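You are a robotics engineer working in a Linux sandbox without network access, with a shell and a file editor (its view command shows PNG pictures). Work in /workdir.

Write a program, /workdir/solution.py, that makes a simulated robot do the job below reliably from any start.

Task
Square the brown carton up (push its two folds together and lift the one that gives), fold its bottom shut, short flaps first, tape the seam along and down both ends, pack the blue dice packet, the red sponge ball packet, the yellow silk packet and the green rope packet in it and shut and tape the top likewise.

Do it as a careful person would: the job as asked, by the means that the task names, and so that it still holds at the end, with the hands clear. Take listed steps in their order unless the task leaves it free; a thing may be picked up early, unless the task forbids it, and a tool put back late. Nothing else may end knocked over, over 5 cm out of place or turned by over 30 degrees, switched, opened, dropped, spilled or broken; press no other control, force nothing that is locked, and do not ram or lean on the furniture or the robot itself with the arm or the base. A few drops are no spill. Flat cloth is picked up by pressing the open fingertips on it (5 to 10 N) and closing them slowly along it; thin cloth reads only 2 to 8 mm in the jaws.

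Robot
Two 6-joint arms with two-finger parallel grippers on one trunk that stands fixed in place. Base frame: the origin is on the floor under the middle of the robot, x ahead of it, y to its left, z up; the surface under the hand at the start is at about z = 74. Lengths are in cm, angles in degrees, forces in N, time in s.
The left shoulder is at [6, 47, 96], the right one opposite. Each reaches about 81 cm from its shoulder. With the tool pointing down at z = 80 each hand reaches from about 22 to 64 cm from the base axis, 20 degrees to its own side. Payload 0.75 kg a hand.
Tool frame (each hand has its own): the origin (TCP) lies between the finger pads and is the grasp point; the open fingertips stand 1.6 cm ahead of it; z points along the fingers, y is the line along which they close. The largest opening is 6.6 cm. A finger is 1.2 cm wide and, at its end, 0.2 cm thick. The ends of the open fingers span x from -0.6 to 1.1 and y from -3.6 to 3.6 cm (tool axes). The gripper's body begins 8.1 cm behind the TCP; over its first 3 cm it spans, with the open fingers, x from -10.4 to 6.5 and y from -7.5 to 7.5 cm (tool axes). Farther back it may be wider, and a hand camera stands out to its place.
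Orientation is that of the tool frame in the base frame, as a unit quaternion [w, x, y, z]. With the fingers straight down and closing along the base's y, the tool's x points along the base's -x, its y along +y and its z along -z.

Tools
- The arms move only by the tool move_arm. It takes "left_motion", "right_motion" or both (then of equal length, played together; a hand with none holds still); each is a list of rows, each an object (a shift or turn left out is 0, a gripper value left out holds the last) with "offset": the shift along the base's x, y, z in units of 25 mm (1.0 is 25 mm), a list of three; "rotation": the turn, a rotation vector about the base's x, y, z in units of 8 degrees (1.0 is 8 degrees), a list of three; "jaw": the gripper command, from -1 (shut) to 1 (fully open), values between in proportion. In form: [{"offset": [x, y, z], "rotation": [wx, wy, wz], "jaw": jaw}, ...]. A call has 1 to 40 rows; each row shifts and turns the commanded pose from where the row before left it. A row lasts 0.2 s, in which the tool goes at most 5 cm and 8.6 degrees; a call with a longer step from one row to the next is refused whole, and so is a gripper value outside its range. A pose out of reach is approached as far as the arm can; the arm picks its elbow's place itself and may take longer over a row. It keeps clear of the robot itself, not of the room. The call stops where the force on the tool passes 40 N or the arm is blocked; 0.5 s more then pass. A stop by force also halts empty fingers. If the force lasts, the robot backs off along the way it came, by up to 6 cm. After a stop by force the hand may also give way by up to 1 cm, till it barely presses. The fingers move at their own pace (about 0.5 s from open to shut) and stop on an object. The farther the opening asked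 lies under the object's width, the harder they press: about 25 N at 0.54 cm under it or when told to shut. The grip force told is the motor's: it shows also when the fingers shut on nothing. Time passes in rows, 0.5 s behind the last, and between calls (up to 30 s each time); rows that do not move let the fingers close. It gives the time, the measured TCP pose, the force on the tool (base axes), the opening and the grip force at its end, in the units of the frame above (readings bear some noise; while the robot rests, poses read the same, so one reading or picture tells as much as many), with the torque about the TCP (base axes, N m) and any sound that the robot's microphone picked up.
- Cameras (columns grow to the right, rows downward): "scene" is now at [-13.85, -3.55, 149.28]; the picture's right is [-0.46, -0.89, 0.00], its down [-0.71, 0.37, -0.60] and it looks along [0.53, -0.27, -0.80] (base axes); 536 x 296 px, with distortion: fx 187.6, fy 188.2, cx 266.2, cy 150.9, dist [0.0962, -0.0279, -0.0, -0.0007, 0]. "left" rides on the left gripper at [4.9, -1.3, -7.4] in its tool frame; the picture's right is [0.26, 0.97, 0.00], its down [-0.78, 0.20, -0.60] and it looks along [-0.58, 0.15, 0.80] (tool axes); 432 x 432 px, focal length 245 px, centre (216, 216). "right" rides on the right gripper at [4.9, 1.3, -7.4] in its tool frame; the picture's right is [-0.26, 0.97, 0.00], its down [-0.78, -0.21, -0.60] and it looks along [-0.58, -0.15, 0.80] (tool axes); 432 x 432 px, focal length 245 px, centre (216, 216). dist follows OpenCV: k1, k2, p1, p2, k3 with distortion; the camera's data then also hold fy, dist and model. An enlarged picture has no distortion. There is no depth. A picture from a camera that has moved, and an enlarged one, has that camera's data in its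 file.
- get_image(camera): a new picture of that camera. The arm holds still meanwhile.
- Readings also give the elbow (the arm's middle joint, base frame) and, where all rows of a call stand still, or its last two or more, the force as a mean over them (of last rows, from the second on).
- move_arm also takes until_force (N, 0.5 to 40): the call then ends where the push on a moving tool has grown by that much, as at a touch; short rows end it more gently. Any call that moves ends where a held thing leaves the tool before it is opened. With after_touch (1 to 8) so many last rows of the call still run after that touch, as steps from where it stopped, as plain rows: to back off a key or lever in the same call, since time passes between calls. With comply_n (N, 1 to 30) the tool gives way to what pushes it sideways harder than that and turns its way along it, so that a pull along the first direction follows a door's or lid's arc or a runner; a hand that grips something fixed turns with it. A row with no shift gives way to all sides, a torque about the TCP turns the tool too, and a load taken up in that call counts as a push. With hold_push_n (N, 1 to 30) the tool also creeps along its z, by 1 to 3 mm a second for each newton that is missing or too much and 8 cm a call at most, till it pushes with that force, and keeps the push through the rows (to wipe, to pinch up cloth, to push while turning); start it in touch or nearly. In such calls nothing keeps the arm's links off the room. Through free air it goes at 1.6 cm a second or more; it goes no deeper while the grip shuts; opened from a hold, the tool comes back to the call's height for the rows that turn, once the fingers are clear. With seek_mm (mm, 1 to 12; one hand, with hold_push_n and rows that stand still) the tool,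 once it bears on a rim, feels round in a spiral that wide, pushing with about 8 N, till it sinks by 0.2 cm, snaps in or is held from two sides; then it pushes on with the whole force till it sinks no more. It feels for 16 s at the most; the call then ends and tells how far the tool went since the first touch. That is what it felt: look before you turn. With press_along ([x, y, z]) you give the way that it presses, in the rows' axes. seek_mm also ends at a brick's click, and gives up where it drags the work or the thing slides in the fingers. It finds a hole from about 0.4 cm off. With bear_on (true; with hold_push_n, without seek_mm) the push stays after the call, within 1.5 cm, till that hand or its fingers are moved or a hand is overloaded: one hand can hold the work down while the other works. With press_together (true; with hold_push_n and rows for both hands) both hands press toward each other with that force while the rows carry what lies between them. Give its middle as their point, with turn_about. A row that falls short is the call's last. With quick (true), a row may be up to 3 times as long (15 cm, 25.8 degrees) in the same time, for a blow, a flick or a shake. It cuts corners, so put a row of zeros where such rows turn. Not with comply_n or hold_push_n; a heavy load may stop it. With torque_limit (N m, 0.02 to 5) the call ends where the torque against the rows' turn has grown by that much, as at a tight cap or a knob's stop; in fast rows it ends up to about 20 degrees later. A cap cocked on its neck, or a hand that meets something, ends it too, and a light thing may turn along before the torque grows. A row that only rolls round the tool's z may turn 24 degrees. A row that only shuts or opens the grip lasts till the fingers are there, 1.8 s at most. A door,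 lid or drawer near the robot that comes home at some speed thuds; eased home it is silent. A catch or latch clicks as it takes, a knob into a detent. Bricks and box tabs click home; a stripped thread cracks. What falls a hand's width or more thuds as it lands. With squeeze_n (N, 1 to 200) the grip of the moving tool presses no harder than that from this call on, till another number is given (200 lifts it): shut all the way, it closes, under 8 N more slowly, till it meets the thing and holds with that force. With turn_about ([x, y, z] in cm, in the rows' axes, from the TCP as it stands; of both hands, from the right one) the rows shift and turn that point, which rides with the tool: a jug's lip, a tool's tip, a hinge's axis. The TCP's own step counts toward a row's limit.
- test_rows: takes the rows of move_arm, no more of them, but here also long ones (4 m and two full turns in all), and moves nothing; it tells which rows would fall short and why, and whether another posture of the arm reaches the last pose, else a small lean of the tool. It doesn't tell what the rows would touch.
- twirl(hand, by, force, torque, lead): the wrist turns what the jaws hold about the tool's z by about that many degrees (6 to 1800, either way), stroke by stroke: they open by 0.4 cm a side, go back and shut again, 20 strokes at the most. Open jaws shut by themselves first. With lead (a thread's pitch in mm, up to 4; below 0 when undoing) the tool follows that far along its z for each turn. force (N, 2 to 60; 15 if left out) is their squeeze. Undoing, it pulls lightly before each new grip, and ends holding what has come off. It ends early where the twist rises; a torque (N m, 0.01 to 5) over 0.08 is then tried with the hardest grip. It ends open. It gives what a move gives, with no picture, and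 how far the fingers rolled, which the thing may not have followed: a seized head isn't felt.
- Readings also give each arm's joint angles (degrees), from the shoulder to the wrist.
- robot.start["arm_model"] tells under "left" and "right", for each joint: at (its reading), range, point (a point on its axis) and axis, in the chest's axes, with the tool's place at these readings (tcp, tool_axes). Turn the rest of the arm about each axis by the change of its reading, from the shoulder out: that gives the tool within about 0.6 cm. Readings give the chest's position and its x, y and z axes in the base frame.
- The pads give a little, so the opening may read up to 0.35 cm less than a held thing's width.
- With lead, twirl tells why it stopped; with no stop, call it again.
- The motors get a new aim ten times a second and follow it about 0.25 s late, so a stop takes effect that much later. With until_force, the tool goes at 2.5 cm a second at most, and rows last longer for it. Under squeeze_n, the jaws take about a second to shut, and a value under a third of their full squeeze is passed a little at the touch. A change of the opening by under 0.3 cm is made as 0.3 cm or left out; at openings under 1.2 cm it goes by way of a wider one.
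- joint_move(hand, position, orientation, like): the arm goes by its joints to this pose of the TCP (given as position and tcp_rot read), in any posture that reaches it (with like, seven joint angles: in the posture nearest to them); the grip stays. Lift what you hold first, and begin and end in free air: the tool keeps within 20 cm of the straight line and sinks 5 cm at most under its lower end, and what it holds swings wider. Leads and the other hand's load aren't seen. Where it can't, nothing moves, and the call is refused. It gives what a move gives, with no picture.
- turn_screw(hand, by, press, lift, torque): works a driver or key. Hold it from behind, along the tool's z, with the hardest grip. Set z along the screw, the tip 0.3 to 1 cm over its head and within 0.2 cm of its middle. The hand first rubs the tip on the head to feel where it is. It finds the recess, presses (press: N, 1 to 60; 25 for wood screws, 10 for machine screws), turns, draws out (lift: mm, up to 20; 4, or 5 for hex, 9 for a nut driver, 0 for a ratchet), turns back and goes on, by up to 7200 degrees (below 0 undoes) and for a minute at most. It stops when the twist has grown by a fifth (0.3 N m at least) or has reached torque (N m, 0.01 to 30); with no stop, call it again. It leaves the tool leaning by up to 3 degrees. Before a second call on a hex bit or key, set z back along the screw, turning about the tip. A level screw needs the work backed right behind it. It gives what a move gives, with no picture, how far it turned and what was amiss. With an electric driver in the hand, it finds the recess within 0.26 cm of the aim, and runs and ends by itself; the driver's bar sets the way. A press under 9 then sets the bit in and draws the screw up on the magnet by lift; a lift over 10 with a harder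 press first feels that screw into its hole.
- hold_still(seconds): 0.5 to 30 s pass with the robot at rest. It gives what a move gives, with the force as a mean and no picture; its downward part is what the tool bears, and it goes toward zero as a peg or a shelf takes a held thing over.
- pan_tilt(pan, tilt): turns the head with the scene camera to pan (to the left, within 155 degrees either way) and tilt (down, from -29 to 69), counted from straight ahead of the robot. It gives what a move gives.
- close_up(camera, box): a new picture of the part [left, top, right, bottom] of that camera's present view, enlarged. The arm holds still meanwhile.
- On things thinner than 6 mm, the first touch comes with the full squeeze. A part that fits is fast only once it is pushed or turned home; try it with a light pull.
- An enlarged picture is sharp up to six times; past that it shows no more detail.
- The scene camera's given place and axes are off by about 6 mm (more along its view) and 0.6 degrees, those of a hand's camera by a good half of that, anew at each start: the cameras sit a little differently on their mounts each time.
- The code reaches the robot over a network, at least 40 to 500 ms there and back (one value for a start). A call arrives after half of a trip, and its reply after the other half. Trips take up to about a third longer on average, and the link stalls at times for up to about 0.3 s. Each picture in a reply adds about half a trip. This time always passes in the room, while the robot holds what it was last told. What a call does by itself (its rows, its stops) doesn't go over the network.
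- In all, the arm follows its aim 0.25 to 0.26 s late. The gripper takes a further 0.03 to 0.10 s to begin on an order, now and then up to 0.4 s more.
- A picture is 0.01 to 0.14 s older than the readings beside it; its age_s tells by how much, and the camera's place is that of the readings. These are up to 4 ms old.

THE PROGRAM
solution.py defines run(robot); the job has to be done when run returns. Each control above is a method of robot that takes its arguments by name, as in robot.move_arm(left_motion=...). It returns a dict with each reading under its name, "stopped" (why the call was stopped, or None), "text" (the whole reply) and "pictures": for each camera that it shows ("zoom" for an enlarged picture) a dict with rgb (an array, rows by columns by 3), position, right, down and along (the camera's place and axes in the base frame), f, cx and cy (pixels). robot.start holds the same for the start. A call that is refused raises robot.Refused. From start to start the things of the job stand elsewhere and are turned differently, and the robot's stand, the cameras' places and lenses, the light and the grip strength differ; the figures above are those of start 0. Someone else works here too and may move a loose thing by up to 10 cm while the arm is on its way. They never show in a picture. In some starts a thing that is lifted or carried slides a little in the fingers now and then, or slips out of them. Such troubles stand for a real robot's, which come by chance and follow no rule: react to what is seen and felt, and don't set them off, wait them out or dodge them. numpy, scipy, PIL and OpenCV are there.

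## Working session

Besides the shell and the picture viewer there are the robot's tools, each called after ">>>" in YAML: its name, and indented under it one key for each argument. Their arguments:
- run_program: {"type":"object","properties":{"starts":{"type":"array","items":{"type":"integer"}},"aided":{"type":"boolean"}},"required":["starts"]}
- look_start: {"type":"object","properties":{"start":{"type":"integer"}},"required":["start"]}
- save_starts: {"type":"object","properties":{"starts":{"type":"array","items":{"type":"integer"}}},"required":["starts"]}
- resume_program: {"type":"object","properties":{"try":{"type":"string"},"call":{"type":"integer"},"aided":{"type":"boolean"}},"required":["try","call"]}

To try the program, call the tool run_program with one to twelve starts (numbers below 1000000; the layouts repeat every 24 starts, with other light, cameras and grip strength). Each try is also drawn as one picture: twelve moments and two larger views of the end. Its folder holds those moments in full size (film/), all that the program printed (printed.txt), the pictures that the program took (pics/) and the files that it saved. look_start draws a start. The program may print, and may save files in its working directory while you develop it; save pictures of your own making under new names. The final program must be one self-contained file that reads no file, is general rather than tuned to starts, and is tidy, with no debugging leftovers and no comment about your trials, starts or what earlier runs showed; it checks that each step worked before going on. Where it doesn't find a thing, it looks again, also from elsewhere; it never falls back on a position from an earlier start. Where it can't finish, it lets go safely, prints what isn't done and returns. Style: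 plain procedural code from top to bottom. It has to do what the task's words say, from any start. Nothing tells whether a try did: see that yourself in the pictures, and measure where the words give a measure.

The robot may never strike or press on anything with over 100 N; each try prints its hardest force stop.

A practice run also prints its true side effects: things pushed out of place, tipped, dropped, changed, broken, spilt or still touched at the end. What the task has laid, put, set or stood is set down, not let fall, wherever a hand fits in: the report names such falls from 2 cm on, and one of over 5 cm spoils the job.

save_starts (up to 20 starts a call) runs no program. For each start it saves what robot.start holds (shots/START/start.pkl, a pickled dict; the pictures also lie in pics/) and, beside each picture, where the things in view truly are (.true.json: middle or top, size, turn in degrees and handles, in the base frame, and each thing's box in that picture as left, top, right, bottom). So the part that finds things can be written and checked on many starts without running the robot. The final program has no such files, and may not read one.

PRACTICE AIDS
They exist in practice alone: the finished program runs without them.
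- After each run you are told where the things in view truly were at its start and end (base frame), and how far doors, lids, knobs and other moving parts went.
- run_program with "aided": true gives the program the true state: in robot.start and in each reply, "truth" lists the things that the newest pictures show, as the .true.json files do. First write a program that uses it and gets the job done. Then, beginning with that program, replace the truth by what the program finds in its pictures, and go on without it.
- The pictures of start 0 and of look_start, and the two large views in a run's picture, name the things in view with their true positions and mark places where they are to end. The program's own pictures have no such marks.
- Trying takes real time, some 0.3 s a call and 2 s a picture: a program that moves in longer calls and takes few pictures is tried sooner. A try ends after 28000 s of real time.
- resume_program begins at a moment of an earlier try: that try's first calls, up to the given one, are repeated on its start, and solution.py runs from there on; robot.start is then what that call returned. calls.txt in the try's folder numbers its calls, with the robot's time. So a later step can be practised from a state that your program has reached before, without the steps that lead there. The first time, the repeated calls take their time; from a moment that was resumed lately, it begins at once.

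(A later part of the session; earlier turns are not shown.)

```bash
cd /workdir && cat src/60_box.py
```

```text
# ---------------------------------------------------------------- handling the box

# Headings of the box's length: across the robot for the short flaps and for packing, away from it for the rest.
ACROSS, AWAY = -86.0, -10.0
BOX_HALF = vec(11.4, 7.8)


def box_axes():
    """The middle of the box's rim, the direction of its length and the one across it."""
    u = heading(S['box']['yaw'])
    return S['box']['rim'], u, np.cross(Z, u)


def upright():
    return S['box']['rim'][2] < RIM_UPRIGHT + 3


def work_place(yaw):
    """Where the box stands clear of the tray and as near as can be to the middle of both hands' reach."""
    def cost(p):
        faults = [2.5 - clearance(S['tray'], p, yaw, BOX_HALF),
                  S['edge'] - outline(p, yaw, (-11.4, 11.4), (-7.8, 7.8))[:, 0].min()]
        return np.maximum(faults, 0).sum() + 0.05 * norm(p - vec(41, -16, 0))

    return min((vec(x, y, 0) for x in np.arange(39, 44, 0.5) for y in np.arange(-26, -15, 0.5)), key=cost)


def raise_tube():
    """Takes the lying tube by its upper bottom flap and stands it on its top flaps."""
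    middle, u, w = box_axes()
    middle, goal = level(middle, TABLE + 7.85), work_place(ACROSS)

    def hold(angle, along, lift=2.5):
        t = angle / 90
        B = rot(Z, wrap(ACROSS - S['box']['yaw']) * t ** 3) @ rot(-u, angle)
        place = middle + (goal - middle) * vec(t, t ** 3, 0)
        place[2] = TABLE + 12.45 * sind(angle) + 7.85 * cosd(angle) + lift * min(1, 2 * t)
        return place + B @ (u * along - w * 10.8 + Z * 7.65), B @ rot(-u, max(0, 22 - angle)) @ pointing(w, u)

    along = min(np.arange(-6, 3.1), key=lambda k: abs(k) / 4 + max(0, *[strain('right', *hold(a, k)) + 1 for a in (0, 90)]))
    p, R = hold(0, along)
    travel(right=[(p + Z * 18 - w * 3, hold(60, along)[1], 6.6), (p - w * 5.5 + Z * 4, R)])
    follow(right=[(p - w * k + Z * k * 0.37, R) for k in (5, 4, 2, 0)], step=1, still=1)
    jaws('right', 0, 5)
    move(right=[hold(a, along) for a in range(10, 91, 10)], step=1.5, turn=5)
    DBG('up')
    follow(right=[hold(90, along, lift) for lift in (2.5, 2.5, 1.3, 0.2)], mask=FLAT, step=0.6, still=1)
    DBG('down')
    jaws('right', 4)
    shift(right=Z * 6)
    park('right')
    return dict(S['box'], rim=level(goal, RIM_UPSIDE_DOWN), yaw=ACROSS, lying=False)


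def stand_up():
    for _ in range(3):
        S['box'] = insist('the opened carton', likeliest_box, raise_tube(), S['box'])
        if not S['box']['lying']:
            return
    raise Trouble('the carton does not stay on its end')


def move_box(goal, goal_yaw, lift, true_up=0.0):
    """Takes the standing box by its right-hand long flap to a place and a heading, and slides that side on by true_up."""
    rim, u, w = box_axes()
    turn = wrap(goal_yaw - S['box']['yaw'])
    flare = max(0, -S['box']['flaps'][3])
    out, up = (Z * cosd(a) - w * sind(a) for a in (flare, min(flare, 15)))
    hinge = -heading(S['box']['yaw'] + 90 - S['box']['skew']) * 7.65

    def held(t, height, side):
        B = rot(Z, turn * t)
        return rim + (goal - rim) * FLAT * t + B @ (hinge + up * 6.2) + Z * height, B @ pointing(-up, u * side)

    side = easiest('right', (-1, 1), lambda k: [held(t, 0, k) for t in np.linspace(0, 1, 7)])

    def hold(t, height):
        return held(t, height, side)

    R = hold(0, 0)[1]
    travel(right=(rim + hinge + out * 11.2 + Z * 4, R, 4.5))
    follow(right=[(rim + hinge + out * (6.2 + k), R) for k in (5, 4, 1.5, 0)], step=1, still=1)
    jaws('right', 0, 4)
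    if lift:
        follow(right=[hold(t, lift) for t in (0, 0.25, 0.5, 0.75, 1, 1)] + [hold(1, lift / 2), hold(1, 0)],
               mask=FLAT, step=1, turn=5)
        DBG('carried')
    if true_up:
        shift(right=heading(goal_yaw) * true_up + Z * 0.4, step=0.4, still=2)
        DBG('trued')
    jaws('right', 4)
    relax('right')
    shift(right=rot(Z, turn) @ out * 5 + Z * 2)
    park('right')
    S['box'].update(rim=level(goal, rim[2]), yaw=goal_yaw)
    see_box()


def place_box(yaw):
    """Brings the box to the work place at a heading, and trues it up while its walls are still loose."""
    goal = work_place(yaw)
    for _ in range(5):
        box = S['box']
        loose = not upright() and box['flaps'][0] < 45
        if norm((goal - box['rim']) * FLAT) > 2 or abs(wrap(yaw - box['yaw'])) > 6:
            move_box(goal, yaw, 0.3 if S['packed'] else 3)
        elif loose and abs(box['skew']) > 4:
            move_box(box['rim'], box['yaw'], 0, 15.3 * sind(box['skew']) + 0.5 * np.sign(box['skew']))
        else:
            return


def push_short_flaps():
    """Folds both short flaps in at once, so that the box stays put."""
    rim, u, w = box_axes()

    def at(h, tilt, angle, radius, off=0.3):
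        n = SIDE[h] * heading(S['box']['yaw'] - S['box']['skew'] * np.interp(angle, (16, 48), (1, 0)))
        spot = rim - Z * 0.3 - u * SIDE[h] * 11.2 + rot(np.cross(Z, n), angle) @ (Z * radius - n * off)
        return tool_at(spot, tilted(n, tilt), finger_front(0) if angle > 50 else finger_back(0)) + (6,)

    tilts = {h: easiest(h, range(41, 54, 2), lambda t: [at(h, t, 112, 4.2)]) for h in HANDS}
    travel(**{h: at(h, tilts[h], 0, 13, 3) for h in HANDS})
    come_down(**{h: at(h, tilts[h], 0, 5.7, 1.8) for h in HANDS})
    DBG('short', tilts)
    for angles in ((0, 8, 16), (26, 37, 48), (60, 72, 84), (98, 112)):
        follow(**{h: [at(h, tilts[h], a, np.interp(a, (0, 60, 90), (5.7, 4.6, 4.2))) for a in angles] for h in HANDS},
               point=TIPS, step=0.7, turn=3)
        DBG(angles[-1])
    shift(left=Z * 6, right=Z * 6, step=1.5)
    shift(left=Z * 6 - u * 8, right=Z * 8 + u * 5)
    park(*HANDS)
    S['box']['flaps'][:2] = 62
    see_box(0, 1)


def fold_short_flaps():
    for _ in range(3):
        place_box(ACROSS)
        push_short_flaps()
        if min(S['box']['flaps'][:2]) > 40:
            return
    raise Trouble('the short flaps do not stay folded')


def tuck(end):
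    """Bends a short flap far down between the jaws, so that it springs back no higher than level."""
    rim, u, w = box_axes()
    packed = bool(S['packed'])

    def at(inside, height, jaw):
        return tool_at(rim + u * end * (11.2 - inside) + Z * height, tilted(w, 10)) + (jaw,)

    travel(right=at(1.5, 10, 6.6))
    come_down(right=at(1.5, 3, 6.6), point=TIPS)
    follow(right=[at(1.5, z, 6.6) for z in (0, -2.5, -3.6)], point=TIPS, step=0.8)
    DBG('in')
    move(right=(aim('right')[0] + u * end * 1.2, aim('right')[1], 1), step=0.3, still=6, squeeze_n=10 if packed else 200)
    DBG('tucked')
    if packed:
        call('hold_still', seconds=20)
        DBG('held')
    move(right=(aim('right')[0] - u * end * 2.5, aim('right')[1], 6), step=0.8, still=1, squeeze_n=200)
    DBG('open')
    shift(right=Z * 14, step=1.5)
    S['box']['flaps'][0 if end > 0 else 1] = 86 if packed else 96


def tuck_short_flaps():
    for attempt in range(4):
        place_box(AWAY)
        ends = [end for end, angle in zip((1, -1), S['box']['flaps']) if angle < 70 or attempt == 0]
        if not ends:
            return
        for end in ends:
            tuck(end)
        park('right')
        see_box(0, 1)
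    raise Trouble('the short flaps spring back too far')


def hold_top(along, aside, opening, push):
    """Presses the left fingertips on the folded long flaps and leaves them there."""
    rim, u, w = box_axes()
    spot = rim + u * along + w * aside

    def at(height, tilt):
        return tool_at(spot + Z * (height + 0.2), tilted(heading(-75 if aside else -64), tilt), finger_front(0)) + (opening,)

    tilt = easiest('left', range(50, 65, 2), lambda t: [at(2, t)])
    travel(left=at(9, tilt))
    follow(left=[at(z, tilt) for z in (7, 6, 5, 4, 3, 2, 1, 0.3)], point=TIPS, gain=0.6, step=0.6)
    bear_down('left', push)
    S['box']['flaps'][:] = 90
    S['busy'].add('left')


def leave_top():
    let_up('left')
    park('left')
    S['busy'].discard('left')


def push_long_flaps():
    """Folds both long flaps in at once and leaves the left hand holding them down."""
    rim, u, w = box_axes()
    axes = {'left': tilted(heading(-78), 52), 'right': tilted(w, 48)}

    def at(h, inside, height):
        return tool_at(rim + u + w * SIDE[h] * (7.6 - inside) + Z * (height + 0.2), axes[h]) + (0,)

    def both(*points):
        return {h: [at(h, *p) for p in points] for h in HANDS}

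    out = -2.5 + 5 * np.tan(np.radians(min(0, *S['box']['flaps'][2:])))
    travel(**both((out - 1.5, 11)))
    come_down(**{h: at(h, out, 5) for h in HANDS}, point=TIPS)
    DBG('long')
    for points in ([(x, 5) for x in np.arange(out + 1.5, -0.5, 1.2)] + [(0, 5), (0.8, 5), (1.6, 5)],
                   [(2.4, 4.9), (3.1, 4.5), (3.7, 3.8)], [(4.2, 3), (4.5, 2), (4.5, 1), (4.5, 0.2), (4.5, -0.3)]):
        follow(**both(*points), point=TIPS, gain=0.6, step=0.7)
        DBG(points[-1])
    shift(left=Z * 4 + w * 1.5, step=1)
    shift(left=Z * 4)
    hold_top(-4.5, 0, 6.6, 18)
    DBG('held')
    shift(right=Z * 4 - w, step=1)
    shift(right=Z * 6 - w * 8)
    park('right')


def fold_long_flaps():
    for _ in range(3):
        push_long_flaps()
        box = find_box(S['box'])
        if box and min(box['flaps'][2:]) > 82:
            S['box'] = box
            return
        leave_top()
        S['box']['flaps'][2:] = 50
        see_box(0, 1, 2, 3)
    raise Trouble('the long flaps do not lie flat')


def turn_over():
    """Lifts the box between the open fingertips of both hands and turns it the right way up."""
    rim, u, w = box_axes()
    middle = level(rim, TABLE + 10.8)
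    lag = {h: np.zeros(3) for h in HANDS}
    twist = {h: np.eye(3) for h in HANDS}

    def at(h, roll, tilt, height, off=0.0):
        return tool_at(middle + Z * height + w * SIDE[h] * (7.85 + off), tilted(-w * SIDE[h], tilt, roll * SIDE[h])) + (6.6,)

    def carry(*points):
        """Both hands have to stay on one axis and square to the walls, or the box slips."""
        for point in points:
            goals = {h: at(h, *point) for h in HANDS}
            move(**{h: (g[0] + lag[h], twist[h] @ g[1]) for h, g in goals.items()}, step=1, turn=6, still=1,
                 hold_push_n=9, press_together=True)
            for h, g in goals.items():
                p, R = pose(h)
                miss = g[0] - p
                lag[h] = np.clip(lag[h] + 0.7 * (miss - w * (miss @ w)), -5, 5)
                twist[h] = turned(0.6 * rotvec(g[1] @ R.T)) @ twist[h]
            DBG_FLIP(point, goals)
        DBG(points[-1])

    travel(**{h: at(h, 180, 55, 17, 5) for h in HANDS})
    come_down(8, **{h: at(h, 180, 55, 0, 1.8) for h in HANDS}, point=TIPS)
    shift(left=-w * 2.3, right=w * 2.3, step=0.5, still=2)
    lag.update({h: aim(h)[0] - at(h, 180, 55, 0)[0] for h in HANDS})
    carry(*[(180, 55, 0)] * 3)
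    carry((180, 64, 2.5), (180, 74, 5), (180, 83, 7.5), (180, 90, 9), (180, 90, 9))
    carry(*[(roll, 90, 9) for roll in range(200, 361, 20)])
    carry((0, 83, 6), (0, 74, 2), (0, 64, -1), (0, 56, -2.5), (0, 54, -3.8))
    shift(left=w * 5, right=-w * 5, step=0.7)
    shift(left=w * 3 + Z * 16, right=Z * 16 - w * 3, step=2)
    park(*HANDS)
    S['box'].update(rim=level(rim, RIM_UPRIGHT), flaps=np.zeros(4), skew=0.0, strip=False)
    see_box()


def spread_long_flaps():
    """Bends both long flaps outward at once, to let a hand into the box."""
    rim, u, w = box_axes()
    axes = {'left': tilted(heading(-80), 40), 'right': tilted(w, 42)}

    def at(h, angle, above=0.1):
        edge = rim + w * SIDE[h] * (7.65 + 7.4 * sind(angle)) + Z * (7.4 * cosd(angle) + above)
        return tool_at(edge, axes[h], finger_front(3)) + (0,)

    travel(**{h: at(h, -8, 6) for h in HANDS})
    come_down(3, **{h: at(h, -8, 0.7) for h in HANDS}, point=TIPS)
    follow(**{h: [at(h, a) for a in np.linspace(0, 58, 8)] for h in HANDS}, gain=0.6, step=0.7)
    DBG('spread')
    relax(*HANDS)
    shift(left=Z * 7, right=Z * 7, step=1.5)
    park(*HANDS)
    S['box']['flaps'][2:] = -33
    see_box(2, 3)
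```

```bash
cd /workdir && cat src/20_see.py src/25_seebox.py
```

```text
# ---------------------------------------------------------------- finding things in pictures

# Length, width and height of each packet.
PACKETS = {'blue': (8.5, 4.2, 2.8), 'red': (7.8, 4.6, 3.8), 'yellow': (11, 3.6, 2.4), 'green': (9.5, 4, 3.4)}
TRAY_FLOOR = TABLE + 0.6


def block(x, y, z):
    return np.array([(a, b, c) for a in x for b in y for c in z], float)


def drum(x, y, radius, z):
    return np.array([vec(x, y, c) + heading(a) * radius for a in range(0, 360, 15) for c in z])


# The tape gun in its own axes: x from the handle to the roller, z along the roll's axis.
GUN_HANDLE = block((-15.35, -3.3), (-2.9, -0.7), (-1.5, 1.5))
GUN_HUB = drum(3.5, 0.75, 3.7, (2.5,))
GUN_ROLL = drum(3.5, 0.75, 5.5, (-2.4, 2.4))
GUN_ROLLER = vec(14.1, -5.0, 0)
GUN_TAPE = np.vstack([drum(14.1, -5.0, 1.25, (-2.4, 2.4)), block((7.6,), (4.4,), (-2.4, 2.4))])
GUN_HEIGHT = TABLE + 2.9


def colours(rgb):
    """Maps of what each pixel of a picture looks like, mostly from 0 to 1."""
    logs = np.log(cv2.GaussianBlur(rgb.astype(np.float32), (0, 0), 0.7) + 4)
    r, b = logs[..., 0] - logs[..., 1], logs[..., 2] - logs[..., 1]
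    light = np.log(rgb.astype(np.float32).sum(-1) + 12)

    def over(v, width=0.2):
        return np.clip(0.5 + v / width, 0, 1)

    wood = S.get('wood', vec(0.24, -0.45))
    unlike = np.hypot(r - wood[0], b - wood[1])
    return {'blue': over(-0.1 - r) * over(b - 0.25),
            'red': over(r - 0.68),
            'yellow': over(-0.95 - b, 0.4) * over(0.38 - r, 0.1),
            'green': over(-0.22 - r) * over(-0.1 - b),
            'orange': over(r - wood[0] - 0.1, 0.1) * over(wood[1] - 0.15 - b, 0.15),
            'robot': over(0.25 - np.hypot(r, b), 0.1) * over(S.get('glow', 5.7) - 0.5 - light),
            'other': np.clip(unlike / 0.25, 0, 1),
            'card': np.clip((r + b - wood.sum()) / 0.07, -1, 2) * over(0.2 - unlike, 0.1),
            'slot': np.clip(cv2.morphologyEx(light, cv2.MORPH_BLACKHAT, np.ones((11, 11))) / 0.5, 0, 1),
            'light': light, 'r': r, 'b': b}


def sample(image, uv):
    return ndimage.map_coordinates(image, [uv[..., 1], uv[..., 0]], order=1, mode='nearest')


def plan_view(cam, image, middle, half, cell):
    """A map of the picture laid out on the level plane through middle: rows along x, columns along y."""
    x, y = np.mgrid[-half[0]:half[0] + 1, -half[1]:half[1] + 1] * cell
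    uv = project(cam, middle + np.stack([x, y, 0 * x], -1)).astype(np.float32)
    return cv2.remap(np.float32(image), uv[..., 0], uv[..., 1], cv2.INTER_LINEAR, borderMode=cv2.BORDER_REPLICATE)


def match(cam, model, middle, reach, yaws, cell):
    """The place near middle and the turn at which a model fits a picture best, and how well.

    The model lists (map, weight, convex solids): inside the solids' outline that map is high.
    """
    maps = colours(cam['rgb'])
    size = max(np.linalg.norm(s, axis=1).max() for _, _, solids in model for s in solids)
    half = int(1.2 * size / cell) + 10
    span = (np.ones(2) * reach / cell).astype(int)
    views = [plan_view(cam, maps[name], middle, span + half, cell) for name, _, _ in model]
    best = None, None, -np.inf
    for yaw in yaws:
        score = 0
        for view, (_, weight, solids) in zip(views, model):
            mask = np.zeros((2 * half + 1,) * 2, np.uint8)
            for solid in solids:
                rays = middle + solid @ rot(Z, yaw).T - cam['place']
                shadow = cam['place'] + rays * (middle[2] - cam['place'][2]) / rays[:, 2:] - middle
                corners = np.round((shadow[:, 1::-1] / cell + half) * 16).astype(np.int32)
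                cv2.fillConvexPoly(mask, cv2.convexHull(corners), 255, cv2.LINE_AA, 4)
            mask = mask.astype(np.float32) / 255
            band = mask - cv2.GaussianBlur(mask, (0, 0), 4)
            score = score + cv2.matchTemplate(view, band, cv2.TM_CCORR) * weight / (band * mask).sum()
        if score.max() > best[2]:
            at = np.unravel_index(score.argmax(), score.shape) - span
            best = middle + vec(*at, 0) * cell, float(yaw), float(score.max())
    return best


def silhouette(cam, solids):
    """How much of each pixel some convex solids cover."""
    mask = np.zeros(cam['rgb'].shape[:2], np.uint8)
    for solid in solids:
        corners = np.round(project(cam, solid) * 16).astype(np.int32)
        cv2.fillConvexPoly(mask, cv2.convexHull(corners), 255, cv2.LINE_AA, 4)
    return mask.astype(np.float32) / 255


def climb(score, x, steps, rounds=9):
    """Goes uphill from x in random directions, in steps that shrink from round to round."""
    chance, best = np.random.default_rng(0), score(x)
    for size in np.geomspace(1, 0.06, rounds):
        for _ in range(14 * len(x)):
            step = chance.normal(size=len(x)) * steps * size * (chance.random(len(x)) < 0.6)
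            for trial in (x + step, x - step):
                value = score(trial)
                if value > best:
                    x, best = trial, value
                    break
    return x, best


def locate(model, middle, reach, yaws, half, least):
    """Finds a model in a wide picture and measures it in a close one. None if it is not there."""
    cam = look_at(middle, min(34, half + 0.6 * np.max(reach)))
    place, yaw, _ = match(cam, model, middle, reach, yaws, 0.4)
    place, yaw, _ = match(cam, model, place, 3, yaw + np.arange(-9, 10, 3), 0.2)
    if np.max(reach) > 6:
        cam = look_at(place, half)
    place, yaw, score = match(cam, model, place, 1.5, yaw + np.arange(-4, 4.1, 1), 0.12)
    return (place, yaw) if score > least else None


def flat_model():
    slots = [block((-3.75, -3.25), (5.1 * s, 12.4 * s), (0.4,)) for s in (1, -1)]
    crease = block((-3.75, -3.25), (-4.5, 4.5), (0.4,))
    sheet = block((-18.5, 18.5), (-12.45, 12.45), (-0.5, 0))
    return [('card', 0.6, [sheet]), ('slot', 0.5, slots), ('slot', -0.3, [crease])]


def gun_model():
    return [('red', 0.7, [GUN_HANDLE, GUN_HUB]), ('orange', 0.3, [GUN_ROLL])]


def packet_model(name):
    return [(name, 1, [block(*[(-v / 2, v / 2) for v in PACKETS[name]])])]


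def tray_model():
    return [('other', 1, [block((-9.9, 9.9), (-12.9, 12.9), (0,))])]


def find_flat():
    """The middle of the flat carton and the heading from its left fold to its right one."""
    return locate(flat_model(), vec(45, -18, TABLE + 0.7), (18, 28), range(0, 360, 6), 19, 0.3)


def find_gun():
    return locate(gun_model(), vec(47, -42, GUN_HEIGHT), (22, 28), range(0, 360, 10), 14, 0.4)


def gun_near(place, yaw):
    """The gun as the right hand's camera sees it from above its handle, or None."""
    cam = hand_view('right')
    model = [('red', 1, [GUN_HANDLE])]
    found, yaw, _ = match(cam, model, place, 3, yaw + np.arange(-6, 7, 3), 0.2)
    found, yaw, score = match(cam, model, found, 1, yaw + np.arange(-2, 2.1), 0.12)
    log('     score', round(score, 2))
    return (found, yaw) if score > 0.45 and norm(found - place) < 2.5 else None


def gun_lies_at(place, yaw):
    """Whether the gun's roll still shows at its place, with a hand over its handle."""
    model = [('red', 0.5, [GUN_HUB]), ('orange', 0.5, [GUN_ROLL])]
    found, _, score = match(look_at(place, 14), model, place, 5, [yaw], 0.2)
    return score < 0.25 or norm(found - place) < 1.3


def find_packet(name, middle, reach, floor):
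    """A packet's middle and the heading of its length."""
    middle = level(middle, floor + PACKETS[name][2] / 2)
    return locate(packet_model(name), middle, reach, range(0, 180, 12), 10, 0.3)


def find_table_edge(cam):
    """The x at which the table's top begins."""
    middle = vec(30, -20, TABLE)
    maps = colours(cam['rgb'])
    other, light = (np.median(plan_view(cam, maps[k], middle, (24, 40), 0.5), axis=1) for k in ('other', 'light'))
    off = np.flatnonzero((other > 0.7) | (light < np.median(light[-10:]) - 0.6))
    return middle[0] + 0.5 * (off[-1] - 23) if len(off) else middle[0] - 12


# ---------------------------------------------------------------- finding the box

# The box is known by the middle of its rim, the heading of its length, the skew of its short walls and
# how far its four upper flaps are folded in: far short, near short, left long, right long.
RIM_UPSIDE_DOWN = TABLE + 17.6
RIM_UPRIGHT = TABLE + 10.3
SLANTS = 16


def line_maps(rgb):
    """For each slant of a line in the picture, how plainly an edge of that slant runs through each pixel."""
    maps = colours(rgb)
    layers = np.dstack([maps['light'], 2 * maps['r'], 2 * maps['b']])
    y, x = np.mgrid[-10:11, -10:11]
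    steps = []
    for a in np.arange(SLANTS) * 180 / SLANTS:
        along, across = x * cosd(a) + y * sind(a), y * cosd(a) - x * sind(a)
        kernel = across * np.exp(-(along / 4.5) ** 2 / 2 - (across / 0.9) ** 2 / 2)
        steps.append(np.linalg.norm(cv2.filter2D(layers, -1, kernel / np.abs(kernel).sum()), axis=2))
    steps = np.array(steps)
    plain = steps ** 2 / (steps ** 2 + (3 * np.median(steps)) ** 2)
    clear = 1 - cv2.dilate(cv2.medianBlur(maps['robot'], 5), np.ones((7, 7)))
    return (plain - 0.6 * ndimage.gaussian_filter(plain, (0, 7, 7)) - 0.1) * clear


def panels(box):
    """The middles and the two half sides of the four walls and the four upper flaps."""
    u, w = heading(box['yaw']), heading(box['yaw'] + 90)
    rim, up, depth = box['rim'], Z, box['rim'][2] - TABLE
    if box['lying']:
        rim, up, w, depth = level(rim - w * 5.05, TABLE + 0.2 + 7.65 * cosd(box['skew'])), -w, Z, 17.5
    v = w * cosd(box['skew']) + u * sind(box['skew'])
    out = u * cosd(box['skew']) - w * sind(box['skew'])
    hinges = rim + np.array([u * 11.2, u * -11.2, v * 7.65, v * -7.65])
    halves = np.array([v * 7.65] * 2 + [u * 11.2] * 2)
    flaps = 3.7 * (np.outer(cosd(box['flaps']), up) - sind(box['flaps'])[:, None] * [out, -out, w, -w])
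    if box.get('strip'):
        flaps[2:] *= 0.71
    return (np.vstack([hinges - up * depth / 2, hinges + flaps - np.outer((0.35, 0.35, 0, 0), up)]),
            np.vstack([halves, halves * 0.975]), np.vstack([[up * depth / 2] * 4, flaps]))


def box_edges(cam, box):
    """Points along the edges of the box that a camera sees, their slant in the picture and their weight."""
    middles, a, b = panels(box)
    t = np.linspace(-0.9, 0.9, 10)[:, None, None]
    points = np.array([middles + a + b * t, middles - a + b * t, middles + b + a * t, middles - b + a * t])
    steps = np.diff(project(cam, points[:, [0, -1]]), axis=1) / 9
    weights = np.ones((4, 10, 8)) * np.linalg.norm(steps, axis=-1)
    weights[:2, :, :4] *= 0.5
    weights[2, :, :4] *= np.minimum(1, 0.1 + np.abs(box['flaps']) / 45)
    weights[3, :, 4:] = 0
    weights[..., 4:6] *= min(box['flaps'][2:]) < 75
    slants = np.round(np.arctan2(steps[..., 1], steps[..., 0]) * SLANTS / np.pi).astype(int) % SLANTS
    rays, normals = points.reshape(-1, 3) - cam['place'], np.cross(a, b)
    reach = ((middles - cam['place']) * normals).sum(1) / (rays @ normals.T + 1e-9)
    hidden = reach < 0.997
    for side in (a, b):
        hidden &= np.abs(reach * (rays @ side.T) - ((middles - cam['place']) * side).sum(1)) < (side ** 2).sum(1)
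    shown = ~hidden.any(1) & (weights.ravel() > 0)
    return points.reshape(-1, 3)[shown], np.repeat(slants, 10, axis=1).ravel()[shown], weights.ravel()[shown]


def fit_box(cam, expected, reach, turn, bent):
    """The box that explains a picture best within a reach and a turn of the expected one, and how well.

    bent lists the flaps that may stand far from their expected angle.
    """
    sharp = line_maps(cam['rgb'])
    soft = ndimage.gaussian_filter(sharp, (0, 1.6, 1.6))
    scale = 100 * cam['f'] / norm(expected['rim'] - cam['place'])
    shut = min(expected['flaps'][2:]) > 75
    doubt = vec(6, 6, 20, 3 if expected['taped'] else 15, *[25 if k in bent else 4 for k in range(4)])

    def changed(x):
        return dict(expected, rim=expected['rim'] + level(x, 0), yaw=expected['yaw'] + x[2],
                    skew=expected['skew'] + x[3], flaps=expected['flaps'] + x[4:] * [not shut, not shut, 1, 1])

    def score(x, lines=soft):
        points, slants, weights = box_edges(cam, changed(x))
        uv = project(cam, points)
        fit = ndimage.map_coordinates(lines, [slants, uv[:, 1], uv[:, 0]], order=1) @ weights
        return fit / scale - 0.02 * np.log1p((x / doubt) ** 2).sum()

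    shifts = np.array([(x, y, 0) for x in np.arange(-reach, reach + 0.1, 0.6) for y in np.arange(-reach, reach + 0.1, 0.5)])
    rough = []
    for yaw in np.arange(-turn, turn + 1, 3):
        for skew in [0] if expected['taped'] or shut else range(-20, 21, 4):
            x = vec(0, 0, yaw, skew - expected['skew'], 0, 0, 0, 0)
            points, slants, weights = box_edges(cam, changed(x))
            uv = np.clip(np.round(project(cam, points + shifts[:, None])).astype(int), 0, np.array(soft.shape[:0:-1]) - 1)
            x[:2] = shifts[(soft[slants, uv[..., 1], uv[..., 0]] @ weights).argmax(), :2]
            rough.append(x)
    fits = []
    for x in sorted(rough, key=score)[-5:]:
        for k in range(4, 8):
            angles = np.arange(-60, 121, 4) - expected['flaps'][k - 4]
            x = max((np.r_[x[:k], a, x[k + 1:]] for a in [0, *angles]), key=score)
        x, _ = climb(score, x, vec(0.5, 0.5, 2, 3, 4, 4, 4, 4), 2)
        fits.append(climb(lambda x: score(x, sharp), x, vec(0.25, 0.25, 1, 1.5, 3, 3, 3, 3), 3))
    x, fit = max(fits, key=lambda f: f[1])
    return changed(x), fit


def find_box(box, bent=()):
    """The box as the scene camera shows it, if it is in about the given state; else None."""
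    for turn in (15, 9, 9):
        cam = look_at(level(box['rim'], box['rim'][2] - 3), 22)
        found, fit = fit_box(cam, box, 10 if turn > 9 else 3, turn, bent)
        if norm(found['rim'] - box['rim']) < 5 and abs(found['yaw'] - box['yaw']) < turn - 2:
            break
        box = dict(box, rim=found['rim'], yaw=found['yaw'])
    return dict(found, fit=fit) if fit > (0.33 if min(box['flaps'][2:]) > 75 else 0.5) else None


def likeliest_box(*states):
    """The box in the first of some states if that fits plainly, or else in the one that fits best."""
    found = []
    for state in states:
        found += filter(None, [find_box(state)])
        if found and found[0]['fit'] > 0.7:
            break
    return max(found, key=lambda box: box['fit'], default=None)


def see_box(*bent):
    S['box'] = insist('the box as it should stand now', find_box, S['box'], bent)
```

```bash
cd /workdir && cat src/50_flat.py src/80_pack.py src/90_run.py
```

```text
# ---------------------------------------------------------------- making room

def outline(place, yaw, x, y):
    """Points round a level rectangle."""
    corners = np.array([(x[0], y[0], 0), (x[1], y[0], 0), (x[1], y[1], 0), (x[0], y[1], 0)], float)
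    sides = [np.linspace(a, b, 12, endpoint=False) for a, b in zip(corners, np.roll(corners, -1, 0))]
    return place + np.vstack(sides) @ rot(Z, yaw).T


def gun_points(place, yaw):
    return place + np.vstack([GUN_ROLL, GUN_HANDLE, GUN_ROLLER, GUN_ROLLER / 2]) @ rot(Z, yaw).T


def clearance(points, place, yaw, half):
    """How far the nearest point lies outside a level rectangle; below 0 inside it."""
    over = np.abs((points - place) @ rot(Z, yaw))[:, :2] - half
    return (np.linalg.norm(np.maximum(over, 0), axis=1) + np.minimum(over.max(1), 0)).min()


def survey():
    """Finds the table's edge, the packets, the tray and the gun."""
    cam = look_at(vec(45, -15, TABLE), 34)
    maps = colours(cam['rgb'])
    S['wood'] = vec(*[np.median(plan_view(cam, maps[k], vec(45, -25, TABLE), (30, 80), 0.5)) for k in 'rb'])
    S['glow'] = np.median(plan_view(cam, maps['light'], vec(45, -25, TABLE), (30, 80), 0.5))
    S['edge'] = find_table_edge(cam)
    S['gun'] = S['gun home'] = insist('the tape gun', find_gun)
    S['packets'] = {name: insist(f'the {name} packet', find_packet, name, vec(46, 10, 0), (24, 26), TRAY_FLOOR)
                    for name in PACKETS}
    middle = level(np.mean([place for place, _ in S['packets'].values()], 0), TRAY_FLOOR)
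    yaw = S['packets']['yellow'][1] + np.arange(-18, 19, 6)
    S['tray place'] = insist('the tray', locate, tray_model(), middle, 5, yaw, 16, 0.1)
    S['tray'] = outline(*S['tray place'], (-10.5, 10.5), (-13.5, 13.5))


def insist(what, find, *args):
    """Looks for a thing, and once more with the hands out of the way."""
    found = find(*args)
    if found is None:
        park(*[h for h in HANDS if h not in S['busy']])
        found = find(*args)
    if found is None:
        raise Trouble(f'I cannot find {what}')
    return found


def slide_gun(goal, goal_yaw):
    """Slides the tape gun over the table by its handle."""
    for _ in range(3):
        place, yaw = S['gun'] = insist('the tape gun', find_gun)
        if norm(place - goal) < 1.5 and abs(wrap(yaw - goal_yaw)) < 8:
            return

        def grip(t):
            a = yaw + wrap(goal_yaw - yaw) * t
            return place + (goal - place) * t + rot(Z, a) @ vec(-7, -1.8, 0), tilted(heading(a), 0)

        travel(right=raised(grip(0), 12) + (6.0,))
        come_down(6, right=grip(0))
        jaws('right', 0, 4)
        if gap('right') > 1:
            follow(right=[grip(t) for t in (0.3, 0.6, 0.9, 1, 1)], mask=FLAT, step=1)
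        jaws('right', 6)
        relax('right')
        park('right')
    S['gun'] = insist('the tape gun', find_gun)


def make_room():
    """Slides the gun to the right where the carton needs its place or the wrist could not take it."""
    place, yaw = S['gun']
    place = vec(np.clip(place[0], 42, 56), min(place[1], S['tray'][:, 1].min() - 52), place[2])
    S['gun rest'] = place, bearing(place - shoulder('right')) + 22
    if norm(place - S['gun'][0]) > 2 or not -8 < wrap(yaw - S['gun rest'][1]) < 25:
        slide_gun(*S['gun rest'])
    S['gun rest'] = S['gun']


# ---------------------------------------------------------------- squaring the carton up

FLAT_HALF = vec(18.6, 12.5)


def fold_finger(u, tilt):
    """Axes of a hand at a fold: it closes along u and leans that way, with the camera's mount out of the way."""
    return pointing(u * sind(tilt) - Z * cosd(tilt), np.cross(u, Z))


def flat_penalty(place, yaw, things, packets):
    """How badly a flat carton at this place suits the hands that square it up; 0 is good."""
    u = heading(yaw)
    fold = level(place - u * 18.6, TABLE)
    faults = [1.5 - clearance(things, place, yaw, FLAT_HALF),
              -clearance(things, place, yaw, (21.5, 4.5)),
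              -clearance(packets, fold, yaw, (7.5, 12.5)),
              strain('left', *tool_at(fold + u, fold_finger(u, 27))) + 1,
              S['edge'] + 6.5 - fold[0], 35 - fold[0], fold[0] - S['edge'] - 25,
              (abs(wrap(yaw + 90)) - 8) / 4]
    return np.maximum(faults, 0).sum()


def drag_flat(place, yaw, goal, goal_yaw, things):
    """Drags the flat carton under the open fingertips. It only turns while it slides, so the way zigzags."""
    turn = np.clip(wrap(goal_yaw - yaw), -110, 110)
    roll = wrap(yaw + turn / 2 + 90, 180, 20) - yaw - turn / 2
    legs = int(abs(turn) / 10) + 1
    way = []
    for k in range(legs + 1):
        p, a = place + (goal - place) * k / legs, yaw + turn * k / legs
        if 0 < k < legs:
            p = max((p + vec(2.5 * (-1) ** k, d, 0) for d in (0, -1, 1, -2, 2, -4, 4, -6, 6)),
                    key=lambda q: min(2, clearance(things, q, a, FLAT_HALF)))
        way.append(tool_at(level(p, TABLE + 1), tilted(heading(a + roll), 0)))
    travel(right=raised(way[0], 9) + (6.6,))
    come_down(right=raised(way[0], 1))
    height = aim('right')[0][2] - way[0][0][2]
    follow(right=[raised(w, height) for w in way[:1] + way + way[-1:]], mask=FLAT, gain=0.5, cap=2,
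           step=0.8, turn=3, still=3, hold_push_n=8)
    park('right')


def place_flat():
    """Brings the flat carton to where both hands reach its folds."""
    things = np.vstack([S['tray'], gun_points(*S['gun'])])
    packets = np.vstack([outline(p, a, (-PACKETS[n][0] / 2, PACKETS[n][0] / 2), (-2, 2))
                         for n, (p, a) in S['packets'].items()])
    place, yaw = insist('the flat carton', find_flat)
    goals = [(vec(x, y, place[2]), a) for x in range(34, 48) for y in range(-38, -8) for a in (-94, -89, -84)]
    goal, goal_yaw = min(goals, key=lambda g: 0.005 * norm(g[0] - place) + sum(
        flat_penalty(g[0] + vec(d, d, 0), g[1], things, packets) for d in (-0.7, 0.7)))
    for _ in range(5):
        if flat_penalty(place, yaw, things, packets) < flat_penalty(goal, goal_yaw, things, packets) + 0.6:
            break
        drag_flat(place, yaw, goal, goal_yaw, things)
        place, yaw = insist('the flat carton', find_flat)
    return place, yaw


def push_folds(place, yaw, squeeze):
    """Pushes the two folds together, lifts the right one and bends the tube past square, as it springs back.

    The carton only gives when it is pushed between its two layers. So each hand leans on the table
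    with one edge of its fingertips, which holds the other edge at the height of the fold.
    Gives the middle of the tube, or None if it stayed flat.
    """
    u = heading(yaw)
    edges = {'left': TIPS - vec(0, 0.2, 0), 'right': TIPS + vec(0, 1.2, 0)}

    def tip(h):
        return pose(h)[0] + pose(h)[1] @ edges[h]

    def span():
        return norm(tip('right') - tip('left'))

    left = tool_at(level(place - u * 19.8, TABLE), fold_finger(u, 27), edges['left'])
    right = tool_at(level(place + u * 20.2, TABLE + 0.9), fold_finger(u, -22), edges['right'])
    travel(left=raised(left, 12) + (0,), right=raised(right, 12) + (2.0,))
    come_down(left=raised(left, 1.8), right=raised(right, 1.8))
    touch_down('left', 3.5, 12)
    touch_down('right', 3.5, 20)
    shift(left=-Z * 0.5, step=0.5)
    for _ in range(6):
        if (tip('left') - place) @ u > -18.8:
            break
        shift(left=u * 0.8, step=0.4, still=1)
    for _ in range(14):
        if force('right') @ u > squeeze or span() < 35:
            break
        shift(right=-u * 0.7, step=0.4, still=1)
    hinges = {'left': tip('left') + u * 22.3, 'right': level(tip('right') - u * 15, TABLE + 0.3)}
    flat, lag = span(), (pose('right')[0] - aim('right')[0]) @ u
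    DBG('squeezed', flat, lag)

    def right_at(slope, radius):
        spot = hinges['right'] + (u * cosd(slope) + Z * sind(slope)) * radius
        return tool_at(spot, fold_finger(u, np.interp(slope, (38, 84), (-22, -12))), edges['right'])

    def left_at(slope, radius, tilt):
        spot = hinges['left'] + (Z * sind(slope) - u * cosd(slope)) * radius
        return tool_at(spot, fold_finger(u, tilt), edges['left'])

    def both(*points):
        return {'left': [left_at(*w[:3]) for w in points], 'right': [right_at(*w[3:]) for w in points]}

    move(right=[raised(aim('right'), 3.5), right_at(28, 14.4 - lag / 2), right_at(41, 13.8)], step=0.5)
    DBG(40, flat - span())
    gave = flat > 35 and 0.45 < flat - span() < 3.5
    if gave:
        follow(**both((6, 21.3, 29, 46, 14.1), (9, 21.3, 40, 54, 14.3), (15, 21.6, 52, 68, 14.5),
                      (22, 21.8, 58, 84, 14.7), (29, 22, 60, 97, 14.8), (34, 22, 62, 105, 14.8)),
               mask=Z, cap=2.5, step=0.6, turn=2)
        DBG(135, span())
        call('hold_still', seconds=25)
        move(**both((28, 22.3, 58, 95, 15), (17, 22.3, 52, 86, 15), (9, 22.3, 41, 80, 15.2), (4, 22.8, 32, 72, 17)),
             step=0.8, turn=3)
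        DBG('back')
    else:
        move(right=[right_at(a, 14.5) for a in (25, 12, 4)], step=0.8)
    shift(left=Z - u * 2.5, right=u * 2, step=0.8)
    shift(left=Z * 12 - u * 8, right=Z * 3 + u * 3)
    park(*HANDS)
    return level(hinges['right'] - u * 11.2, TABLE) if gave else None


def square_up():
    for squeeze in (18, 21, 24, 16, 21, 27):
        place, yaw = place_flat()
        middle = push_folds(place, yaw, squeeze)
        if middle is not None:
            S['box'] = find_box({'rim': level(middle, TABLE + 7.85), 'yaw': wrap(yaw, 360, -90), 'skew': 0.0,
                                 'flaps': np.zeros(4), 'lying': True, 'taped': False})
            if S['box']:
                return
    raise Trouble('the carton stays flat')


# ---------------------------------------------------------------- packing

# The corner of the box that each packet goes to, along and across it. The two low ones share an end.
CORNERS = {'yellow': (1, 1), 'blue': (1, -1), 'red': (-1, 1), 'green': (-1, -1)}
BOX_FLOOR = TABLE + 0.75


def handover_place():
    """The spot beside the tray where the left hand sets packets down for the right one, and their heading there."""
    def cost(p):
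        yaw = bearing(p - shoulder('left'))
        faults = [1.5 - clearance(S['tray'], p, yaw, (5.5, 4)), S['edge'] + 7 - p[0],
                  strain('left', p, tilted(heading(yaw), 30)) / 3, strain('right', p, tilted(heading(yaw), 8)) + 1]
        return np.maximum(faults, 0).sum() - 0.05 * p[1]

    p = min((vec(x, y, TABLE + 2.5) for x in range(30, 46) for y in range(-22, 1)), key=cost)
    return level(p, TABLE), bearing(p - shoulder('left'))


def grip_height(name):
    """How far above a packet's middle the jaws take it."""
    height = PACKETS[name][2]
    return max(height - 0.9, 2.1) - height / 2


def floor_at(place):
    return TRAY_FLOOR if clearance([place], *S['tray place'], (10.5, 13.5)) < 0 else TABLE


def packet_near(h, name, place, yaw):
    """A packet as a hand's camera sees it near a place, or None."""
    cam = hand_view(h)
    place, yaw, _ = match(cam, packet_model(name), place, 4, yaw + np.arange(-30, 31, 6), 0.2)
    place, yaw, score = match(cam, packet_model(name), place, 1, yaw + np.arange(-5, 5.1, 1), 0.1)
    return (place, yaw) if score > 0.45 else None


def holds(h, name):
    return abs(gap(h) - PACKETS[name][1]) < 0.9


def pick(h, name, found, grip):
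    """Looks at a packet from close by, takes it in the pose that grip gives and lifts it. True if it is held."""
    def back(k, aside=0.0):
        p, R = grip(*found)
        return p - R[:, 2] * k + R[:, 0] * aside, R, min(6.6, PACKETS[name][1] + 1.9)

    travel(**{h: [(level(back(8)[0], 97),) + back(8)[1:], back(8, 2.5)]}, still=1)
    seen = packet_near(h, name, *found)
    if seen is None or norm(seen[0] - found[0]) > 2.5:
        return False
    found = seen
    follow(**{h: [back(k) for k in (6.5, 5.5, 4.5)]}, gain=0.8, step=1.2, still=1)
    seen = packet_near(h, name, *found)
    if seen is None or abs((seen[0] - found[0]) @ back(0)[1][:, 1]) > 0.8 or norm(seen[0] - found[0]) > 1.8:
        return False
    follow(**{h: [back(k) for k in (3, 1.2, 0)]}, gain=0.8, step=1.2, still=1, lagging=True)
    DBG('down', at=found[0], half=14)
    jaws(h, 0, 4)
    if not holds(h, name):
        jaws(h, 6.6)
    shift(**{h: Z * 3}, step=1)
    shift(**{h: Z * 7}, step=2)
    return holds(h, name)


def set_down(h, name, goal, height):
    """Lowers a held packet from a height onto its place and lets go."""
    follow(**{h: [raised(goal, z) for z in (height, height - 1.5, 3, 1.5)]}, gain=0.8, step=1.2, still=1)
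    shift(**{h: Z * (goal[0] - pose(h)[0])[2]}, step=0.4, until_force=14)
    DBG('set', at=goal[0], half=20)
    jaws(h, PACKETS[name][1] + 1.1)
    shift(**{h: -goal[1][:, 2] * 4}, step=1)


def fetch(name, found):
    """Brings a packet to the handover spot with the left hand."""
    spot, spot_yaw = S['handover']

    def taking(option, place, yaw):
        tilt, twist, lean, back = option
        yaw = wrap(yaw, 180, bearing(place - shoulder('left')))
        side = np.sign(wrap(bearing(place - shoulder('left')) - yaw))
        d = heading(yaw + side * twist)
        return place + Z * grip_height(name) - heading(yaw) * back, rot(d, side * lean) @ tilted(d, tilt)

    def leaving(option):
        height = PACKETS[name][2] / 2 + grip_height(name)
        return spot + Z * height - heading(spot_yaw) * option[3], tilted(heading(spot_yaw), option[0])

    options = [(tilt, 0, 0, 0) for tilt in range(20, 41, 4)] + [(40 + 6 * k, 15 * k, 12 * k, 2 * min(1, 2 * k)) for k in np.linspace(0.1, 1, 10)]
    option = easiest('left', options, lambda o: [taking(o, *found), leaving(o)])
    DBG('fetch', option)
    held = pick('left', name, found, lambda *packet: taking(option, *packet))
    if held:
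        travel(left=raised(leaving(option), 9), step=3, turn=6)
        if holds('left', name):
            set_down('left', name, leaving(option), 7)
    park('left')
    return held


def put_in(name, found):
    """Takes a packet with the right hand and sets it down in its corner of the box."""
    rim, u, w = box_axes()
    (along, across), (length, width, height) = CORNERS[name], PACKETS[name]
    goal = (level(rim + u * along * 3.8 + w * across * 3, BOX_FLOOR + height / 2 + grip_height(name) + 0.6),
            rot(u, across * 14) @ tilted(-along * u, -8))

    def taking(turn, place, yaw):
        d = heading(wrap(yaw, 180, turn))
        return place + Z * grip_height(name) + d * (6.15 - length / 2), tilted(d, -8)

    turn = easiest('right', (found[1], found[1] + 180), lambda t: [taking(t, *found)])
    if pick('right', name, found, lambda *packet: taking(turn, *packet)):
        shift(right=Z * (99 - aim('right')[0][2]), step=2)
        travel(right=raised(goal, 21), step=3, turn=6)
        if holds('right', name):
            set_down('right', name, goal, 11)
            shift(right=Z * 16, step=2)
            S['packed'].add(name)
    park('right')


def room_by_box(p, R):
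    """How far a hand's body stays clear of the open box and its flaps."""
    body = p + block((-10.4, -2, 6.5), (-7.5, 0, 7.5), (-8.1, -11)) @ R.T
    low = np.vstack([body[body[:, 2] < RIM_UPRIGHT + 8.5], p + R @ vec(0, 5, 0), p - R @ vec(0, 5, 0)])
    return clearance(low, S['box']['rim'], S['box']['yaw'], (11.5, 12))


def look_for_packet(name, place):
    """Finds a packet near a place, or else anywhere on the table."""
    found = find_packet(name, place, 11, floor_at(place)) or insist(
        f'the {name} packet', find_packet, name, vec(44, -5, 0), (26, 38), TABLE)
    if floor_at(found[0]) != floor_at(place):
        found = find_packet(name, found[0], 3, floor_at(found[0])) or found
    return found


def pack():
    S['handover'] = handover_place()
    move_box(vec(42, S['handover'][0][1] - 21.5, 0), ACROSS, 3)
    for name in sorted(PACKETS, key=lambda n: norm(S['packets'][n][0] - shoulder('left'))):
        place = S['packets'][name][0]
        for _ in range(8):
            if name in S['packed']:
                break
            place, yaw = look_for_packet(name, place)
            straight = place, tilted(heading(yaw), 0)
            if floor_at(place) == TABLE and strain('right', *straight) < -0.3 and room_by_box(*straight) > -1:
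                put_in(name, (place, yaw))
            elif fetch(name, (place, yaw)):
                place = S['handover'][0]
        if name not in S['packed']:
            raise Trouble(f'I cannot get the {name} packet into the box')
    see_box()


# ---------------------------------------------------------------- the job

def begin(robot):
    S.update(robot=robot, reply=robot.start, lens=np.zeros(6), offsets={h: np.zeros(6) for h in HANDS}, busy=set(),
             crept=set(), packed=set())
    S['aim'] = {h: reading(h) for h in HANDS}
    park(*HANDS)
    call('pan_tilt', pan=-15, tilt=48)
    S['scene'] = call('get_image', camera='scene')['pictures']['scene']
```

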